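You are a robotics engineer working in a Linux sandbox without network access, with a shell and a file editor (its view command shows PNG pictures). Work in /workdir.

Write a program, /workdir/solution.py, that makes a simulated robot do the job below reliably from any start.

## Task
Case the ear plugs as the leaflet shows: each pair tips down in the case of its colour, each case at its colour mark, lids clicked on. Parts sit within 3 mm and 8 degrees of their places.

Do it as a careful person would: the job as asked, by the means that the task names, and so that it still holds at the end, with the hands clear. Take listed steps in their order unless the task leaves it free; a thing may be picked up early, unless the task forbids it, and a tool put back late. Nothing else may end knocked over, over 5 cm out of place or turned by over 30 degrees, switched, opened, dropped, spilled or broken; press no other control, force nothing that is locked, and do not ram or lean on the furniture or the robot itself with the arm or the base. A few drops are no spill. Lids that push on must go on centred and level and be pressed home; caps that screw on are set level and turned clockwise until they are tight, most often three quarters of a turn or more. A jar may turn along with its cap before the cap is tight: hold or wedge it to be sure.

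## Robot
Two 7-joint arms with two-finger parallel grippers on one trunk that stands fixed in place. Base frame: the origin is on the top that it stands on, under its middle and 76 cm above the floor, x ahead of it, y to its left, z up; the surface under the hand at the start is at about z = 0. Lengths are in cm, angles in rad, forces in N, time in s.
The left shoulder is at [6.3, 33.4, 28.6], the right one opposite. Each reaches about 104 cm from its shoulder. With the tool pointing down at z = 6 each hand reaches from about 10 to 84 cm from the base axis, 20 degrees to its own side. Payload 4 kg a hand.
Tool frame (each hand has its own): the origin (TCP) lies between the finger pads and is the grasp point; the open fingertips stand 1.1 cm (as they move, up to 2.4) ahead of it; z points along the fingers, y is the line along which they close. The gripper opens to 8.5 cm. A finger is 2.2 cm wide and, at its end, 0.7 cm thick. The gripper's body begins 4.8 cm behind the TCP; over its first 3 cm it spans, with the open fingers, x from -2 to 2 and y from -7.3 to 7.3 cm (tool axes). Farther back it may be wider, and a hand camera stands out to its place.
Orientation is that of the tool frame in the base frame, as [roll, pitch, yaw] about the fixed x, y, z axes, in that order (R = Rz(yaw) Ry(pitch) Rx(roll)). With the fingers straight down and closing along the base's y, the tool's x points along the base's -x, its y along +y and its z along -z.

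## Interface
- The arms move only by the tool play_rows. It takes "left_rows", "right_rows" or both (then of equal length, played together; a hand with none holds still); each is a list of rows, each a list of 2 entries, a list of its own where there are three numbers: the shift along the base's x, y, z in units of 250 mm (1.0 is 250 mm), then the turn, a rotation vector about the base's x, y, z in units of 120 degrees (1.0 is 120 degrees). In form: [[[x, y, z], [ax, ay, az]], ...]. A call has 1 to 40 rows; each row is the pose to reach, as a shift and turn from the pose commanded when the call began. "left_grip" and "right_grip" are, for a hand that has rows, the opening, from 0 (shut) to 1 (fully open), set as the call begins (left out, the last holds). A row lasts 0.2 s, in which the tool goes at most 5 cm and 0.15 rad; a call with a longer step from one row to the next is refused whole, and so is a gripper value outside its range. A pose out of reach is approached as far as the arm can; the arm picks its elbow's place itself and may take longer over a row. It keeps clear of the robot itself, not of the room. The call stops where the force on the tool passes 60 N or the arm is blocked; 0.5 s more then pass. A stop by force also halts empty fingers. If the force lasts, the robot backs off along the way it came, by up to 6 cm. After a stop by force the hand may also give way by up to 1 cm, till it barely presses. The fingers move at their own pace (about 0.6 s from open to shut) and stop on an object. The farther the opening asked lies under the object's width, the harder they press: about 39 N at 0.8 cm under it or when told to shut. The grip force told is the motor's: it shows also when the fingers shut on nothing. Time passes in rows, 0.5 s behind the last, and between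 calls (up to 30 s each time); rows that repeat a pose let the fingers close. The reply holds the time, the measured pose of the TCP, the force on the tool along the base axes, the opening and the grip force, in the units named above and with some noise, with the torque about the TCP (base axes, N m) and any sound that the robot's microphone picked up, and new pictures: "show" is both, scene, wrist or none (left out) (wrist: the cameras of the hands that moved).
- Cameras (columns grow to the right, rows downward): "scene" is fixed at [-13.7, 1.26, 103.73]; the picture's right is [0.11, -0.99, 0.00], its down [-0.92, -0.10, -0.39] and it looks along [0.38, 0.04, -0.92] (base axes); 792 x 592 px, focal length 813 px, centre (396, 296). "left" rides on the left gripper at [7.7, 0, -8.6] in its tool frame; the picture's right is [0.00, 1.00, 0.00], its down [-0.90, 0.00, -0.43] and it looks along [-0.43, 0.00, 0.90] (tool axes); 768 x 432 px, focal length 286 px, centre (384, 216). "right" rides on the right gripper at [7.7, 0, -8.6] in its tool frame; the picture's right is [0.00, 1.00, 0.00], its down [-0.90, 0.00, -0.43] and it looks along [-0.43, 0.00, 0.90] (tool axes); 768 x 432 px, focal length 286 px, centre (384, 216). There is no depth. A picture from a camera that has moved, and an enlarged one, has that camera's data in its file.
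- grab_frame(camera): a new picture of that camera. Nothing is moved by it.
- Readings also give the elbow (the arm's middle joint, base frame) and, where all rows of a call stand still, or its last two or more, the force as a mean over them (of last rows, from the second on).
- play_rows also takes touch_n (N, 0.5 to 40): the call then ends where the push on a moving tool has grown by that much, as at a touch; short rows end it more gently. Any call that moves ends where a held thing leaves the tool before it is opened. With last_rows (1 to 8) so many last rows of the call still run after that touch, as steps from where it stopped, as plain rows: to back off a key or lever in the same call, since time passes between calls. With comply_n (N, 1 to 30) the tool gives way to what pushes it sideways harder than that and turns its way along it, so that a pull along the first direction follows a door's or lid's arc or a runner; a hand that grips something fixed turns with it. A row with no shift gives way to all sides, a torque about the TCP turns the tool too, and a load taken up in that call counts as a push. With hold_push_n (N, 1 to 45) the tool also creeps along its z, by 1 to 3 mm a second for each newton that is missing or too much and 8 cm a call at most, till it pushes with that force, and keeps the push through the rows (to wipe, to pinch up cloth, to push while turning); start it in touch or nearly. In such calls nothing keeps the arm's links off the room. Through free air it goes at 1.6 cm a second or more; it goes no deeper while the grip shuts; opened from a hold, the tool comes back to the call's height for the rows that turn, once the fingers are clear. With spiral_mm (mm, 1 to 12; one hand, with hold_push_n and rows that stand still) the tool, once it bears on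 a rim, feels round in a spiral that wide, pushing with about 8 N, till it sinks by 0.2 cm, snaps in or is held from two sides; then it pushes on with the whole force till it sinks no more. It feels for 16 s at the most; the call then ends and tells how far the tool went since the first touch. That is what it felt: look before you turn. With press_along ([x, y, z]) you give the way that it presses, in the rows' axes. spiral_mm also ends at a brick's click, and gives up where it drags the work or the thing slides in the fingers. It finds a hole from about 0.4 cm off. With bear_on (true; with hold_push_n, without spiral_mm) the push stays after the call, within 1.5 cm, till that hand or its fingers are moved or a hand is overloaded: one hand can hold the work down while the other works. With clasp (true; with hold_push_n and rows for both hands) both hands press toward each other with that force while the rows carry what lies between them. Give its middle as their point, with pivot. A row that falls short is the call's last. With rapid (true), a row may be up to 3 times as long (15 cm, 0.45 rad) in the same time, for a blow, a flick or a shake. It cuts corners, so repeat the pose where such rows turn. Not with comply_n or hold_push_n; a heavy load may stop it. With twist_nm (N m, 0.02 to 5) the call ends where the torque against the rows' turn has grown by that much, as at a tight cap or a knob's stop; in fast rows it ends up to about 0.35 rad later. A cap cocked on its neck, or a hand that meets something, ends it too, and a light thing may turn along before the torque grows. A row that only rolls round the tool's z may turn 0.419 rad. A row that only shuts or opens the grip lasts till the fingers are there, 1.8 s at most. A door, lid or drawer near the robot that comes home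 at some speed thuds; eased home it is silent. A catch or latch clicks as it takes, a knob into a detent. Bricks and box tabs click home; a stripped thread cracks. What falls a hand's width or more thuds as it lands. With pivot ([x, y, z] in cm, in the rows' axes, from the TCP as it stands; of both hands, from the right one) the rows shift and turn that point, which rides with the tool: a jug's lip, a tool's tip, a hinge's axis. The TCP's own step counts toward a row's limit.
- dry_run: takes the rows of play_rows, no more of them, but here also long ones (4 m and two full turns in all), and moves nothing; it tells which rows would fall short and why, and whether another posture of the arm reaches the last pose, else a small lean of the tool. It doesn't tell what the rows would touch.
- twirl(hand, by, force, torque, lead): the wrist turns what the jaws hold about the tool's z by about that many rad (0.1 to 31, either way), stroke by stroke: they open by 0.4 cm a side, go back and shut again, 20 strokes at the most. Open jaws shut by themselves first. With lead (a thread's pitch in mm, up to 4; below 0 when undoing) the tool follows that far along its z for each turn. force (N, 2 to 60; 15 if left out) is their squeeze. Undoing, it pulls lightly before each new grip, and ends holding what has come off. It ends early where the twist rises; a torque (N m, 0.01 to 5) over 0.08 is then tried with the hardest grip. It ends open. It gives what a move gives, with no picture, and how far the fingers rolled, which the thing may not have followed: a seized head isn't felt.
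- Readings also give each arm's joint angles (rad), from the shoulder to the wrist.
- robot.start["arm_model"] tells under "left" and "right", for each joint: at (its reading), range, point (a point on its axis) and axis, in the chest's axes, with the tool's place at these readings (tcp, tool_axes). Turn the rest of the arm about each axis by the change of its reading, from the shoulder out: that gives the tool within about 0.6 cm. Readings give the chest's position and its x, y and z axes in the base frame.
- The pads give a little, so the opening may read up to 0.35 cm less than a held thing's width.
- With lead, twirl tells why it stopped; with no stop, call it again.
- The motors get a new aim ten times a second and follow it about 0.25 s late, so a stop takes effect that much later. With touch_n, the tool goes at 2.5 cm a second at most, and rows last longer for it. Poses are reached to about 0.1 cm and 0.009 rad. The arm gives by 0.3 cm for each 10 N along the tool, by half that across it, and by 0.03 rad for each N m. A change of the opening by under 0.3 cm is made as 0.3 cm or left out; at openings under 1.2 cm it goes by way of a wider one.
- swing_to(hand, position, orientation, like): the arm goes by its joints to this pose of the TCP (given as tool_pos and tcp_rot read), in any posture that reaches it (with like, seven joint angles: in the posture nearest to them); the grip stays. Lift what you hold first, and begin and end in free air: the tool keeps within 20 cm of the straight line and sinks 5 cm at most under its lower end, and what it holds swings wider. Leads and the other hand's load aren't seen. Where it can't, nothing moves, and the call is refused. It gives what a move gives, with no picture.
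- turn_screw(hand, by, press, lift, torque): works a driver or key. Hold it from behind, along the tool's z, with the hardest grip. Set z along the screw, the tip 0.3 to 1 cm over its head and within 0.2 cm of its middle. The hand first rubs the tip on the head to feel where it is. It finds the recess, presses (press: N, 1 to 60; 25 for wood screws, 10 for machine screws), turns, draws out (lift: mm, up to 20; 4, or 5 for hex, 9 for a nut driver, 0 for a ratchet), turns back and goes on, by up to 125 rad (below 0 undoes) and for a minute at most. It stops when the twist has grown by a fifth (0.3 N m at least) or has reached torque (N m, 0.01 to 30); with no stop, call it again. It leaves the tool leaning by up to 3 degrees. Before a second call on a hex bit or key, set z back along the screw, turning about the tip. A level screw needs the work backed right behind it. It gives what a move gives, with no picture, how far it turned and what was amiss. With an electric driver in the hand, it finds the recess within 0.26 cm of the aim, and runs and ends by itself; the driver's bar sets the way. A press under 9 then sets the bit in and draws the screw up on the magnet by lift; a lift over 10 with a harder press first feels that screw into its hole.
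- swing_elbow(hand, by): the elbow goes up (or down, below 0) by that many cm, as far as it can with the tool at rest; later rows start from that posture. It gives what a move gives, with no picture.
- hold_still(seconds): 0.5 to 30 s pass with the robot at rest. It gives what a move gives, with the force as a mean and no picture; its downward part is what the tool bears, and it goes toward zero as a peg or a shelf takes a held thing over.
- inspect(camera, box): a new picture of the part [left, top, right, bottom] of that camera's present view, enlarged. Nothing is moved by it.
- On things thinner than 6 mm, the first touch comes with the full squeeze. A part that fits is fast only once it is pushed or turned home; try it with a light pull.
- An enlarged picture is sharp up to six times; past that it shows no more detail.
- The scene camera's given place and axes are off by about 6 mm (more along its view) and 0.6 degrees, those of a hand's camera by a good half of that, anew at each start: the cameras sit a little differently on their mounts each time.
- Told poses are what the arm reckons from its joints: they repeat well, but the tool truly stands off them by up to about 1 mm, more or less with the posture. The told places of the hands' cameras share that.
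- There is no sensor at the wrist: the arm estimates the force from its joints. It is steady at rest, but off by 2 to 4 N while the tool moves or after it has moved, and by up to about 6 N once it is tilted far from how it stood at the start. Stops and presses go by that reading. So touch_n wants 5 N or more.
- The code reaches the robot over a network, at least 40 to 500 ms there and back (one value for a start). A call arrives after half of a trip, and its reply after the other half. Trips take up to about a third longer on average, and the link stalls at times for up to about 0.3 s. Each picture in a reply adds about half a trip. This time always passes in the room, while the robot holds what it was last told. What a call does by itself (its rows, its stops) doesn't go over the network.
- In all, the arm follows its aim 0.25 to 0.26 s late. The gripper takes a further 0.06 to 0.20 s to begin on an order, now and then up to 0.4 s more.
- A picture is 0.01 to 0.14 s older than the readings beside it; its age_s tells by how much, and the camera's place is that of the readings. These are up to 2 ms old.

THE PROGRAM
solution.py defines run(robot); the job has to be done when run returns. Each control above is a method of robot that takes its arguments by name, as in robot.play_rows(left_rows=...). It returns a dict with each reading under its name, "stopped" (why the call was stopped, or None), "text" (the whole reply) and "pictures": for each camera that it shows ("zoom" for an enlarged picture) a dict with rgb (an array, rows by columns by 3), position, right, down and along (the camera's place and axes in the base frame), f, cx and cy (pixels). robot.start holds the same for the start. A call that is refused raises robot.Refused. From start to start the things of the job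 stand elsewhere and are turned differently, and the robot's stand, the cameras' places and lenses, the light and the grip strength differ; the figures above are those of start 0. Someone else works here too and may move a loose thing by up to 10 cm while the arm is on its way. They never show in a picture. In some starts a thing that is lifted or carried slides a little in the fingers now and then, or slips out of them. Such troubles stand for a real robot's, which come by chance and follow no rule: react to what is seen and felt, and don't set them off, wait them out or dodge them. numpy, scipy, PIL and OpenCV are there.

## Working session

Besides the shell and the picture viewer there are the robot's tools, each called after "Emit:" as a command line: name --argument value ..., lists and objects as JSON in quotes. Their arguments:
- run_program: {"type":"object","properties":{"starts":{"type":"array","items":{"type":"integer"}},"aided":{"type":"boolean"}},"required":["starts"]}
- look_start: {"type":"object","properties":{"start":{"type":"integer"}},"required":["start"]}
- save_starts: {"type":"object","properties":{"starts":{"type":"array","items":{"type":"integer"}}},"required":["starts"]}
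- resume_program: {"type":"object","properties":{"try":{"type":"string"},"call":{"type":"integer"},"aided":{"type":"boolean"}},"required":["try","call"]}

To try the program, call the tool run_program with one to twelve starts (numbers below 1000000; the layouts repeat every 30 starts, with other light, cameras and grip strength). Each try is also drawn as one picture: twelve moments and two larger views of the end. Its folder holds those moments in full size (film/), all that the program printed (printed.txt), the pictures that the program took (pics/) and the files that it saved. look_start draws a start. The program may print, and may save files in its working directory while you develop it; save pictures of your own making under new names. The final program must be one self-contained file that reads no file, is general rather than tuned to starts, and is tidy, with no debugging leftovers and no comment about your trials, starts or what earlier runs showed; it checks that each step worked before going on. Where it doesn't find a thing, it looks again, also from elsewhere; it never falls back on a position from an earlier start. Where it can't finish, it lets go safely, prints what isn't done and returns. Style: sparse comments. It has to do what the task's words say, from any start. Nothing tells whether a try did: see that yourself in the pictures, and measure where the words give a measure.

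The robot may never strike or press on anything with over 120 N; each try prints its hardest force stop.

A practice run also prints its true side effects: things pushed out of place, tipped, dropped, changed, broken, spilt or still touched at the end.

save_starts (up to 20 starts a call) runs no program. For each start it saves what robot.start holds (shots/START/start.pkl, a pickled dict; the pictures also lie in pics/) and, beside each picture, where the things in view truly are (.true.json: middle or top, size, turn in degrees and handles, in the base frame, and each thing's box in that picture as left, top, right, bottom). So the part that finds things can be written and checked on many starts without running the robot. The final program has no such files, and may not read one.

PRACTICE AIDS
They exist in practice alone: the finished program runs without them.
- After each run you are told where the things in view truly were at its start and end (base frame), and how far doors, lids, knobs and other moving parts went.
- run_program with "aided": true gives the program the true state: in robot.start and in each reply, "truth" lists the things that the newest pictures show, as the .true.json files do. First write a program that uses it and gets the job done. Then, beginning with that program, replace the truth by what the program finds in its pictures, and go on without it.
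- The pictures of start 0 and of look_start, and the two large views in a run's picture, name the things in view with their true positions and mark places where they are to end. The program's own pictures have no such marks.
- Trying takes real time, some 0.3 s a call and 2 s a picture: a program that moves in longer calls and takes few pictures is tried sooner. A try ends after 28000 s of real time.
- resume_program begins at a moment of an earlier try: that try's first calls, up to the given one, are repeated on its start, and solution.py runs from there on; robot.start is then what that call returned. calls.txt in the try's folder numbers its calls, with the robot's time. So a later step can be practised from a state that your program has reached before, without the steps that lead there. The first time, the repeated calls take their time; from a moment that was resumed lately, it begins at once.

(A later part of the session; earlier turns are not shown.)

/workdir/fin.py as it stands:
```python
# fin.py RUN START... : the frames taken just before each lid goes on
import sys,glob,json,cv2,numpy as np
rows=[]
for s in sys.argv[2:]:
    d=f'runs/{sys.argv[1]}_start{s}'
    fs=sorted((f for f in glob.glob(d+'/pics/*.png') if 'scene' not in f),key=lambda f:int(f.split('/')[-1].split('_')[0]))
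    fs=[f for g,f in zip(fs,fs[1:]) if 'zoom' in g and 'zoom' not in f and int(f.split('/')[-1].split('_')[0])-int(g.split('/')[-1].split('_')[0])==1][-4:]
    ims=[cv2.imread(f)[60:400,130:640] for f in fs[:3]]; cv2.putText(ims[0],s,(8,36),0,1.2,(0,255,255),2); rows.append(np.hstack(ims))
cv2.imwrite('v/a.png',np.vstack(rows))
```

Emit:
run_program --starts '[431,462,493,524,555,586,617,648,679,710]'

```text
start 431: the program ran to its end; ended at 816 s after 610 calls; force stops 0; side effects: none; picture: runs/061_start431/film.png
truly, at the start (base frame, cm): sample case middle [29.0, 36.4, 2.1], turned 141.0 degrees; sample ear plug middle [21.3, -22.3, 2.4], turned -70.0 degrees; sample ear plug middle [32.7, -14.0, 2.6], turned -90.0 degrees; sample case middle [34.7, 24.5, 2.1], turned -98.0 degrees; sample ear plug middle [21.8, -15.4, 2.4], turned -15.0 degrees; sample ear plug middle [29.5, -29.3, 2.4], turned 73.0 degrees; sample case middle [35.1, 33.8, 2.1], turned -94.0 degrees; sample ear plug middle [26.6, -31.5, 1.5], turned 157.0 degrees; sample ear plug middle [36.0, -17.9, 2.4], turned -104.0 degrees; sample case middle [26.5, 26.8, 2.1], turned -63.0 degrees; sample ear plug middle [23.5, -18.9, 2.4], turned -93.0 degrees; sample ear plug middle [32.7, -22.4, 2.6], turned -90.0 degrees; sample case lid middle [40.3, 18.2, 2.1], turned -86.0 degrees; sample case lid middle [37.6, 11.3, 2.1], turned 175.0 degrees; sample case lid middle [38.7, -1.5, 2.1], turned 37.0 degrees; sample case lid middle [37.8, -10.9, 2.1], turned 74.0 degrees
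truly, at the end (base frame, cm): sample case middle [30.5, 14.3, 3.5], turned 90.0 degrees; sample ear plug middle [30.6, 15.4, 4.4], turned -65.0 degrees; sample ear plug middle [30.6, 13.1, 4.4], turned -107.0 degrees; sample case middle [30.5, 8.1, 3.5], turned -90.0 degrees; sample ear plug middle [30.6, 9.2, 4.4], turned -18.0 degrees; sample ear plug middle [30.5, 7.0, 4.4], turned 169.0 degrees; sample case middle [30.5, 1.9, 3.5], turned -90.0 degrees; sample ear plug middle [30.5, 3.1, 4.4], turned 161.0 degrees; sample ear plug middle [30.5, 0.8, 4.4], turned -15.0 degrees; sample case middle [30.5, -4.3, 3.5], turned -90.0 degrees; sample ear plug middle [30.5, -3.2, 4.4], turned 1.0 degrees; sample ear plug middle [30.5, -5.5, 4.4], turned -92.0 degrees; sample case lid middle [30.5, -4.3, 5.4], turned -90.0 degrees; sample case lid middle [30.5, 14.3, 5.3], turned 90.0 degrees; sample case lid middle [30.5, 8.1, 5.3], turned 90.0 degrees; sample case lid middle [30.5, 1.9, 5.3], turned 90.0 degrees
red case: the red case isn't where it was
All done.

start 462: the program ran to its end; ended at 822 s after 581 calls; force stops 0; side effects: none; picture: runs/061_start462/film.png
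truly, at the start (base frame, cm): sample case middle [20.2, 38.2, 2.1], turned 106.0 degrees; sample ear plug middle [17.5, -22.5, 2.4], turned -159.0 degrees; sample ear plug middle [24.0, -14.7, 2.4], turned -86.0 degrees; sample case middle [28.2, 22.9, 2.1], turned -42.0 degrees; sample ear plug middle [14.0, -11.6, 0.6], turned 102.0 degrees; sample ear plug middle [31.4, -29.4, 2.4], turned -147.0 degrees; sample case middle [29.8, 37.4, 2.1], turned -122.0 degrees; sample ear plug middle [30.1, -20.5, 2.4], turned -138.0 degrees; sample case middle [14.5, 20.9, 1.8], turned -162.0 degrees; sample ear plug middle [17.9, -18.6, 2.4], turned 173.0 degrees; sample ear plug middle [33.5, -22.6, 2.4], turned -91.0 degrees; sample case lid middle [35.3, 18.2, 2.1], turned -86.0 degrees; sample case lid middle [35.3, 9.4, 2.1], turned -96.0 degrees; sample case lid middle [37.8, 0.3, 2.1], turned 94.0 degrees; sample case lid middle [38.6, -7.2, 2.1], turned 66.0 degrees; sampler leaflet middle [51.0, 18.5, 13.3], turned -90.0 degrees
truly, at the end (base frame, cm): sample case middle [25.5, 14.3, 3.5], turned 90.0 degrees; sample ear plug middle [25.5, 15.5, 4.4], turned -165.0 degrees; sample ear plug middle [25.5, 13.2, 4.4], turned -168.0 degrees; sample case middle [25.5, 8.1, 3.5], turned -90.0 degrees; sample ear plug middle [25.5, 7.0, 4.4], turned 42.0 degrees; sample ear plug middle [25.5, 9.3, 4.4], turned -137.0 degrees; sample case middle [25.5, 1.8, 3.5], turned -90.0 degrees; sample ear plug middle [25.5, 0.7, 4.4], turned -104.0 degrees; sample ear plug middle [25.5, 3.0, 4.4], turned 135.0 degrees; sample case middle [25.5, -4.3, 3.5], turned -90.0 degrees; sample ear plug middle [25.5, -5.4, 4.4], turned -105.0 degrees; sample ear plug middle [25.5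, -3.2, 4.4], turned -105.0 degrees; sample case lid middle [25.5, 8.1, 5.3], turned -90.0 degrees; sample case lid middle [25.5, 14.3, 5.3], turned -90.0 degrees; sample case lid middle [25.5, -4.3, 5.3], turned 90.0 degrees; sample case lid middle [25.5, 1.8, 5.4], turned 90.0 degrees
truly, parts that move: right mouse button slides from 0 (shut) to 1 (open) mm: -0 at the start, -0 to -0 on the way, -0 at the end
All done.

start 493: the program ran to its end; ended at 611 s after 575 calls; force stops 0; side effects: none; picture: runs/061_start493/film.png
truly, at the start (base frame, cm): sample case middle [16.4, 25.9, 2.1], turned 101.0 degrees; sample ear plug middle [16.9, -31.7, 2.4], turned 74.0 degrees; sample ear plug middle [30.4, -21.9, 2.4], turned -133.0 degrees; sample case middle [32.5, 16.7, 2.1], turned 59.0 degrees; sample ear plug middle [23.9, -21.5, 2.4], turned 58.0 degrees; sample ear plug middle [32.0, -38.1, 2.4], turned 131.0 degrees; sample case middle [28.4, 27.6, 2.1], turned -125.0 degrees; sample ear plug middle [18.3, -36.5, 2.4], turned 176.0 degrees; sample ear plug middle [29.7, -28.0, 2.4], turned -42.0 degrees; sample case middle [18.2, 12.1, 2.1], turned -11.0 degrees; sample ear plug middle [17.0, -26.3, 2.4], turned -107.0 degrees; sample ear plug middle [32.7, -29.9, 2.4], turned -32.0 degrees; sample case lid middle [35.3, 8.2, 2.1], turned -86.0 degrees; sample case lid middle [35.3, -0.6, 2.1], turned -96.0 degrees; sample case lid middle [35.3, -9.4, 2.1], turned -87.0 degrees; sample case lid middle [35.3, -18.2, 2.1], turned -92.0 degrees
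truly, at the end (base frame, cm): sample case middle [25.5, 4.3, 3.5], turned 90.0 degrees; sample case middle [25.5, -1.9, 3.5], turned 90.0 degrees; sample case middle [25.5, -8.1, 3.5], turned -90.0 degrees; sample ear plug middle [25.5, -9.2, 4.4], turned 90.0 degrees; sample ear plug middle [25.4, -6.9, 4.4], turned -62.0 degrees; sample case middle [25.5, -14.3, 3.5], turned -90.0 degrees; sample ear plug middle [25.5, -15.5, 4.4], turned -108.0 degrees; sample ear plug middle [25.5, -13.2, 4.4], turned -37.0 degrees; sample case lid middle [25.5, -1.9, 5.3], turned -90.0 degrees; sample case lid middle [25.4, 4.3, 5.4], turned -90.0 degrees; sample case lid middle [25.4, -8.1, 5.4], turned -90.0 degrees; sample case lid middle [25.5, -14.3, 5.4], turned -90.0 degrees; camera head middle [25.3, -64.6, 38.6], turned to -0.0 degrees (shut -45.0, open 45.0); camera swivel arm middle [25.6, -63.5, 38.3], turned to -0.0 degrees (shut -90.0, open 90.0); mobile phone middle [20.3, -70.5, 32.4], turned -112.0 degrees; pocket camera middle [25.0, -65.1, 33.4], turned -112.0 degrees
truly, parts that move: camera head turns from -45 (shut) to 45 (open) degrees: -0 at the start, -0 to -0 on the way, -0 at the end; camera swivel arm turns from -90 (shut) to 90 (open) degrees: -0 at the start, -0 to -0 on the way, -0 at the end
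All done.

start 524: the program ran to its end; ended at 904 s after 706 calls; force stops 0; side effects: none; picture: runs/061_start524/film.png
truly, at the start (base frame, cm): sample case middle [21.9, 30.3, 2.1], turned -150.0 degrees; sample ear plug middle [22.1, -28.7, 2.4], turned -57.0 degrees; sample ear plug middle [35.2, -16.5, 2.4], turned -14.0 degrees; sample case middle [34.9, 21.7, 2.1], turned -12.0 degrees; sample ear plug middle [21.8, -16.8, 2.4], turned -78.0 degrees; sample ear plug middle [30.1, -36.6, 0.6], turned 4.0 degrees; sample case middle [32.8, 31.6, 2.1], turned 165.0 degrees; sample ear plug middle [19.9, -33.9, 1.5], turned -31.0 degrees; sample ear plug middle [32.7, -23.2, 2.6], turned -90.0 degrees; sample case middle [19.8, 21.2, 1.9], turned -170.0 degrees; sample ear plug middle [22.6, -19.8, 1.5], turned -94.0 degrees; sample ear plug middle [29.0, -27.4, 2.4], turned -47.0 degrees; sample case lid middle [40.3, 13.2, 2.1], turned -86.0 degrees; sample case lid middle [40.3, 4.4, 2.1], turned -96.0 degrees; sample case lid middle [40.3, -4.4, 2.1], turned -87.0 degrees; sample case lid middle [41.7, -14.4, 2.1], turned 136.0 degrees
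truly, at the end (base frame, cm): sample case middle [30.5, 9.3, 3.5], turned -90.0 degrees; sample ear plug middle [30.5, 10.5, 4.4], turned -47.0 degrees; sample ear plug middle [30.5, 8.2, 4.4], turned -128.0 degrees; sample case middle [30.5, 3.0, 3.5], turned -90.0 degrees; sample ear plug middle [30.5, 4.2, 4.4], turned -76.0 degrees; sample ear plug middle [30.4, 1.9, 4.4], turned 165.0 degrees; sample case middle [30.6, -3.2, 3.5], turned 90.0 degrees; sample ear plug middle [30.6, -2.0, 4.4], turned -36.0 degrees; sample ear plug middle [30.6, -4.3, 4.4], turned -92.0 degrees; sample case middle [30.6, -9.3, 3.5], turned -90.0 degrees; sample ear plug middle [30.6, -10.5, 4.4], turned 171.0 degrees; sample ear plug middle [30.6, -8.2, 4.4], turned -132.0 degrees; sample case lid middle [30.6, -3.2, 5.3], turned -90.0 degrees; sample case lid middle [30.5, 3.0, 5.3], turned -90.0 degrees; sample case lid middle [30.5, 9.3, 5.3], turned -90.0 degrees; sample case lid middle [30.6, -9.3, 5.3], turned 90.0 degrees
All done.

start 555: the program ran to its end; ended at 816 s after 726 calls; force stops 0; side effects: none; picture: runs/061_start555/film.png
truly, at the start (base frame, cm): sample ear plug middle [19.3, -32.3, 2.4], turned 165.0 degrees; sample ear plug middle [31.4, -25.0, 1.5], turned 110.0 degrees; sample case middle [26.1, 14.4, 2.1], turned -15.0 degrees; sample ear plug middle [22.0, -21.4, 2.4], turned -173.0 degrees; sample ear plug middle [28.5, -40.9, 1.5], turned -165.0 degrees; sample case middle [26.6, 27.3, 2.1], turned 84.0 degrees; sample ear plug middle [23.3, -37.0, 2.4], turned 165.0 degrees; sample ear plug middle [32.4, -29.5, 2.4], turned -99.0 degrees; sample case middle [13.9, 16.1, 1.7], turned 66.0 degrees; sample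 ear plug middle [17.4, -28.9, 2.4], turned 80.0 degrees; sample ear plug middle [31.3, -33.9, 2.4], turned -165.0 degrees; sample case lid middle [35.3, 8.2, 2.1], turned -86.0 degrees; sample case lid middle [35.3, -0.6, 2.1], turned -96.0 degrees; sample case lid middle [35.3, -9.4, 2.1], turned -87.0 degrees; sample case lid middle [35.3, -18.2, 2.1], turned -92.0 degrees; sampler leaflet middle [51.0, 8.5, 13.3], turned -90.0 degrees
truly, at the end (base frame, cm): sample case middle [25.5, 4.3, 3.5], turned 90.0 degrees; sample ear plug middle [25.5, 5.5, 4.4], turned 163.0 degrees; sample ear plug middle [25.5, 3.1, 4.4], turned -132.0 degrees; sample case middle [25.5, -1.9, 3.5], turned -90.0 degrees; sample ear plug middle [25.4, -3.1, 4.4], turned -173.0 degrees; sample ear plug middle [25.4, -0.8, 4.4], turned -162.0 degrees; sample case middle [25.5, -8.1, 3.5], turned 90.0 degrees; sample ear plug middle [25.5, -9.2, 4.4], turned 47.0 degrees; sample ear plug middle [25.5, -6.9, 4.4], turned -102.0 degrees; sample case middle [25.5, -14.3, 3.5], turned 90.0 degrees; sample ear plug middle [25.5, -13.2, 4.4], turned 87.0 degrees; sample ear plug middle [25.5, -15.5, 4.4], turned -58.0 degrees; sample case lid middle [25.5, 4.3, 5.3], turned -90.0 degrees; sample case lid middle [25.5, -1.9, 5.3], turned -90.0 degrees; sample case lid middle [25.5, -8.1, 5.4], turned -90.0 degrees; sample case lid middle [25.5, -14.4, 5.4], turned -90.0 degrees
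truly, parts that move: right mouse button slides from 0 (shut) to 1 (open) mm: -0 at the start, -0 to -0 on the way, -0 at the end
white case: the right arm didn't get there: stopped in row 7 (right hand): the held thing left the tool; the commanded pose is now the measured one
white case: the right arm didn't get there: stopped in row 6 (right hand): the held thing left the tool; the commanded pose is now the measured one
All done.

start 586: the program ran to its end; ended at 736 s after 642 calls; force stops 0; side effects: none; picture: runs/061_start586/film.png
truly, at the start (base frame, cm): sample case middle [21.4, 37.3, 2.1], turned 52.0 degrees; sample ear plug middle [23.9, -25.3, 2.4], turned -36.0 degrees; sample ear plug middle [33.6, -11.0, 2.4], turned 101.0 degrees; sample case middle [34.7, 24.5, 2.1], turned -98.0 degrees; sample ear plug middle [20.0, -10.3, 1.5], turned -51.0 degrees; sample ear plug middle [36.2, -28.8, 2.4], turned -104.0 degrees; sample case middle [35.0, 36.9, 2.1], turned 11.0 degrees; sample ear plug middle [30.1, -31.0, 1.5], turned 45.0 degrees; sample ear plug middle [32.7, -18.2, 2.6], turned -90.0 degrees; sample case middle [21.7, 25.6, 2.1], turned -169.0 degrees; sample ear plug middle [21.4, -18.2, 2.4], turned 179.0 degrees; sample ear plug middle [36.4, -20.4, 2.4], turned 118.0 degrees; sample case lid middle [40.9, 20.1, 2.1], turned 79.0 degrees; sample case lid middle [39.2, 14.0, 2.1], turned -178.0 degrees; sample case lid middle [40.0, -2.0, 2.1], turned -170.0 degrees; sample case lid middle [40.3, -8.2, 2.1], turned -92.0 degrees
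truly, at the end (base frame, cm): sample case middle [30.5, 14.3, 3.5], turned 90.0 degrees; sample case middle [30.5, 8.1, 3.5], turned -90.0 degrees; sample case middle [30.5, 1.9, 3.5], turned -90.0 degrees; sample ear plug middle [30.4, 3.1, 4.4], turned 45.0 degrees; sample ear plug middle [30.4, 0.8, 4.4], turned -93.0 degrees; sample case middle [30.5, -4.3, 3.5], turned -90.0 degrees; sample ear plug middle [30.4, -5.4, 4.4], turned -177.0 degrees; sample ear plug middle [30.4, -3.1, 4.4], turned 122.0 degrees; sample case lid middle [30.5, 14.3, 5.3], turned 90.0 degrees; sample case lid middle [30.5, 8.1, 5.3], turned -90.0 degrees; sample case lid middle [30.5, -4.3, 5.4], turned -90.0 degrees; sample case lid middle [30.5, 1.9, 5.3], turned -90.0 degrees; mobile phone middle [25.3, -60.4, 32.4], turned -112.0 degrees; camera head middle [30.3, -54.5, 38.6], turned to -0.0 degrees (shut -45.0, open 45.0); camera swivel arm middle [30.6, -53.5, 38.3], turned to -0.0 degrees (shut -90.0, open 90.0); pocket camera middle [30.0, -55.1, 33.4], turned -112.0 degrees
truly, parts that move: camera head turns from -45 (shut) to 45 (open) degrees: -0 at the start, -0 to -0 on the way, -0 at the end; camera swivel arm turns from -90 (shut) to 90 (open) degrees: -0 at the start, -0 to -0 on the way, -0 at the end
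purple case: the right arm didn't get there: stopped in row 3 (right hand): the held thing left the tool; the commanded pose is now the measured one
All done.

start 617: the program ran to its end; ended at 888 s after 686 calls; force stops 0; side effects: none; picture: runs/061_start617/film.png
truly, at the start (base frame, cm): sample case middle [16.2, 35.2, 2.1], turned -140.0 degrees; sample ear plug middle [21.3, -22.4, 2.6], turned -90.0 degrees; sample ear plug middle [25.7, -11.9, 2.4], turned -81.0 degrees; sample case middle [30.3, 25.8, 2.1], turned -1.0 degrees; sample ear plug middle [21.3, -14.0, 2.6], turned -90.0 degrees; sample ear plug middle [28.4, -31.3, 1.5], turned -118.0 degrees; sample case middle [25.2, 37.0, 2.1], turned -25.0 degrees; sample ear plug middle [27.7, -18.2, 2.6], turned -90.0 degrees; sample case middle [19.7, 26.4, 2.1], turned 21.0 degrees; sample ear plug middle [17.1, -15.9, 2.4], turned -36.0 degrees; sample ear plug middle [24.1, -22.2, 2.4], turned -116.0 degrees; sample case lid middle [33.5, 19.9, 2.1], turned -180.0 degrees; sample case lid middle [33.9, 6.4, 2.1], turned -48.0 degrees; sample case lid middle [32.9, -2.0, 2.1], turned -174.0 degrees; sample case lid middle [40.0, -10.3, 1.9], turned 53.0 degrees; sampler leaflet middle [51.0, 18.5, 13.3], turned -90.0 degrees
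truly, at the end (base frame, cm): sample case middle [25.5, 14.2, 3.5], turned -90.0 degrees; sample ear plug middle [25.5, 13.1, 4.4], turned -15.0 degrees; sample ear plug middle [25.5, 15.4, 4.4], turned 43.0 degrees; sample case middle [25.5, 8.1, 3.5], turned -90.0 degrees; sample ear plug middle [25.5, 7.0, 4.4], turned -117.0 degrees; sample ear plug middle [25.4, 9.3, 4.4], turned -120.0 degrees; sample case middle [25.5, 1.9, 3.5], turned 90.0 degrees; sample ear plug middle [25.6, 0.7, 4.4], turned 90.0 degrees; sample ear plug middle [25.6, 3.0, 4.4], turned -95.0 degrees; sample case middle [25.5, -4.3, 3.5], turned 90.0 degrees; sample ear plug middle [25.5, -3.2, 4.4], turned -40.0 degrees; sample ear plug middle [25.5, -5.5, 4.4], turned -132.0 degrees; sample case lid middle [25.5, -4.3, 5.3], turned 89.0 degrees; sample case lid middle [25.5, 14.2, 5.3], turned -90.0 degrees; sample case lid middle [25.5, 1.9, 5.3], turned -90.0 degrees; sample case lid middle [25.5, 8.1, 5.4], turned 90.0 degrees
truly, parts that move: right mouse button slides from 0 (shut) to 1 (open) mm: -0 at the start, -0 to -0 on the way, -0 at the end
white plug: the right arm didn't get there: stopped in row 7 (right hand): the held thing left the tool; the commanded pose is now the measured one
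All done.

start 648: the program ran to its end; ended at 914 s after 657 calls; force stops 0; side effects: none; picture: runs/061_start648/film.png
truly, at the start (base frame, cm): sample case middle [14.8, 28.6, 1.9], turned -165.0 degrees; sample ear plug middle [16.6, -32.8, 2.4], turned 90.0 degrees; sample ear plug middle [24.0, -21.5, 2.4], turned 50.0 degrees; sample case middle [29.7, 14.5, 2.1], turned -98.0 degrees; sample ear plug middle [14.9, -23.2, 1.5], turned -98.0 degrees; sample ear plug middle [24.4, -38.4, 2.4], turned 49.0 degrees; sample case middle [24.5, 31.4, 1.7], turned -172.0 degrees; sample ear plug middle [14.7, -40.2, 1.5], turned 43.0 degrees; sample ear plug middle [18.5, -29.6, 2.4], turned 13.0 degrees; sample case middle [20.8, 19.4, 2.1], turned 5.0 degrees; sample ear plug middle [19.4, -30.8, 2.4], turned 9.0 degrees; sample ear plug middle [29.8, -34.2, 2.4], turned 104.0 degrees; sample case lid middle [36.7, 11.2, 2.1], turned 133.0 degrees; sample case lid middle [36.2, 2.4, 2.1], turned 143.0 degrees; sample case lid middle [35.3, -9.4, 2.1], turned -87.0 degrees; sample case lid middle [35.3, -18.2, 2.1], turned -92.0 degrees
truly, at the end (base frame, cm): sample case middle [25.5, 4.3, 3.5], turned -90.0 degrees; sample ear plug middle [25.5, 3.2, 4.4], turned -16.0 degrees; sample ear plug middle [25.6, 5.5, 4.4], turned 123.0 degrees; sample case middle [25.5, -2.0, 3.5], turned -90.0 degrees; sample ear plug middle [25.5, -0.8, 4.4], turned -109.0 degrees; sample ear plug middle [25.5, -3.1, 4.4], turned 46.0 degrees; sample case middle [25.5, -8.1, 3.5], turned 90.0 degrees; sample ear plug middle [25.5, -9.3, 4.4], turned -18.0 degrees; sample case middle [25.5, -14.3, 3.5], turned 90.0 degrees; sample ear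 plug middle [25.6, -13.2, 4.4], turned -3.0 degrees; sample ear plug middle [25.5, -15.5, 4.4], turned 147.0 degrees; sample case lid middle [25.5, -14.3, 5.3], turned 90.0 degrees; sample case lid middle [25.5, 4.3, 5.3], turned 90.0 degrees; sample case lid middle [25.5, -2.0, 5.3], turned -90.0 degrees; sample case lid middle [25.5, -8.1, 5.3], turned -90.0 degrees; camera swivel arm middle [25.6, -63.5, 38.3], turned to -0.0 degrees (shut -90.0, open 90.0)
truly, parts that move: camera swivel arm turns from -90 (shut) to 90 (open) degrees: -0 at the start, -0 to -0 on the way, -0 at the end
white case: the white case isn't where it was
All done.

start 679: the program ran to its end; ended at 794 s after 701 calls; force stops 0; side effects: none; picture: runs/061_start679/film.png
truly, at the start (base frame, cm): sample case middle [23.6, 30.4, 2.0], turned -147.0 degrees; sample ear plug middle [17.7, -34.7, 2.4], turned -138.0 degrees; sample ear plug middle [31.7, -24.5, 2.4], turned 90.0 degrees; sample case middle [29.7, 14.5, 2.1], turned -98.0 degrees; sample ear plug middle [14.7, -20.6, 1.5], turned 112.0 degrees; sample ear plug middle [25.7, -37.4, 2.4], turned 46.0 degrees; sample case middle [32.0, 21.7, 2.1], turned -14.0 degrees; sample ear plug middle [20.0, -40.6, 1.5], turned 146.0 degrees; sample ear plug middle [30.5, -29.9, 2.4], turned -153.0 degrees; sample case middle [23.2, 16.7, 2.1], turned -23.0 degrees; sample ear plug middle [23.6, -27.9, 2.4], turned -164.0 degrees; sample ear plug middle [27.7, -32.4, 2.6], turned -90.0 degrees; sample case lid middle [36.7, 10.1, 2.1], turned 51.0 degrees; sample case lid middle [34.1, -1.0, 2.1], turned -123.0 degrees; sample case lid middle [36.8, -9.3, 2.1], turned 84.0 degrees; sample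 case lid middle [36.1, -16.5, 2.1], turned 142.0 degrees
truly, at the end (base frame, cm): sample case middle [25.5, 4.3, 3.5], turned 90.0 degrees; sample ear plug middle [25.5, 3.2, 4.4], turned -103.0 degrees; sample ear plug middle [25.5, 5.5, 4.4], turned 104.0 degrees; sample case middle [25.5, -1.9, 3.5], turned -90.0 degrees; sample ear plug middle [25.5, -0.8, 4.4], turned 74.0 degrees; sample ear plug middle [25.5, -3.0, 4.4], turned 177.0 degrees; sample case middle [25.5, -8.1, 3.5], turned -90.0 degrees; sample ear plug middle [25.5, -9.3, 4.4], turned 137.0 degrees; sample ear plug middle [25.5, -7.0, 4.4], turned -64.0 degrees; sample case middle [25.5, -14.3, 3.5], turned -90.0 degrees; sample ear plug middle [25.5, -13.2, 4.4], turned 105.0 degrees; sample ear plug middle [25.5, -15.5, 4.4], turned -93.0 degrees; sample case lid middle [25.5, -14.3, 5.4], turned 90.0 degrees; sample case lid middle [25.5, -1.9, 5.3], turned -90.0 degrees; sample case lid middle [25.5, -8.1, 5.3], turned 90.0 degrees; sample case lid middle [25.5, 4.3, 5.3], turned 90.0 degrees
red plug: the left arm didn't get there: stopped in row 10 (left hand): the held thing left the tool; the commanded pose is now the measured one
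teal plug: the left arm didn't get there: stopped in row 7 (left hand): the held thing left the tool; the commanded pose is now the measured one
All done.

start 710: the program ran to its end; ended at 639 s after 579 calls; force stops 0; side effects: none; picture: runs/061_start710/film.png
truly, at the start (base frame, cm): sample case middle [20.2, 28.5, 2.1], turned 9.0 degrees; sample ear plug middle [16.5, -33.3, 2.4], turned -9.0 degrees; sample ear plug middle [27.7, -24.0, 2.6], turned -90.0 degrees; sample case middle [28.0, 12.5, 2.1], turned -146.0 degrees; sample ear plug middle [17.4, -20.9, 2.4], turned 160.0 degrees; sample ear plug middle [26.6, -40.7, 1.5], turned -134.0 degrees; sample case middle [32.4, 25.2, 2.1], turned 150.0 degrees; sample ear plug middle [18.9, -39.7, 2.4], turned 46.0 degrees; sample ear plug middle [27.7, -28.2, 2.6], turned -90.0 degrees; sample case middle [14.6, 17.1, 1.7], turned -90.0 degrees; sample ear plug middle [30.7, -32.0, 2.4], turned 9.0 degrees; sample case lid middle [35.3, 8.2, 2.1], turned -86.0 degrees; sample case lid middle [35.3, -0.6, 2.1], turned -96.0 degrees; sample case lid middle [37.1, -10.8, 2.1], turned 8.0 degrees; sample case lid middle [35.3, -18.2, 2.1], turned -92.0 degrees; sampler leaflet middle [51.0, 8.5, 13.3], turned -90.0 degrees
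truly, at the end (base frame, cm): sample case middle [25.5, 4.3, 3.5], turned 90.0 degrees; sample case middle [25.5, -1.9, 3.5], turned -90.0 degrees; sample case middle [25.5, -8.1, 3.5], turned 90.0 degrees; sample ear plug middle [25.5, -7.0, 4.4], turned 58.0 degrees; sample ear plug middle [25.5, -9.3, 4.4], turned -118.0 degrees; sample case middle [25.5, -14.3, 3.5], turned 90.0 degrees; sample ear plug middle [25.5, -15.5, 4.4], turned -104.0 degrees; sample ear plug middle [25.5, -13.2, 4.4], turned 93.0 degrees; sample case lid middle [25.5, -8.1, 5.3], turned -90.0 degrees; sample case lid middle [25.5, 4.3, 5.4], turned -90.0 degrees; sample case lid middle [25.5, -1.9, 5.3], turned 90.0 degrees; sample case lid middle [25.5, -14.3, 5.3], turned -90.0 degrees; mobile phone middle [20.3, -70.4, 32.4], turned -112.0 degrees; table tripod middle [25.1, -62.7, 18.2], turned -90.0 degrees
truly, parts that move: camera head turns from -45 (shut) to 45 (open) degrees: -0 at the start, -0 to -0 on the way, -0 at the end; right mouse button slides from 0 (shut) to 1 (open) mm: -0 at the start, -0 to -0 on the way, -0 at the end
All done.
```

```bash
cd /workdir && cp solution.py final_v61.py && python fin.py 061 493 586 648 710
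```

```text
(no output)
```

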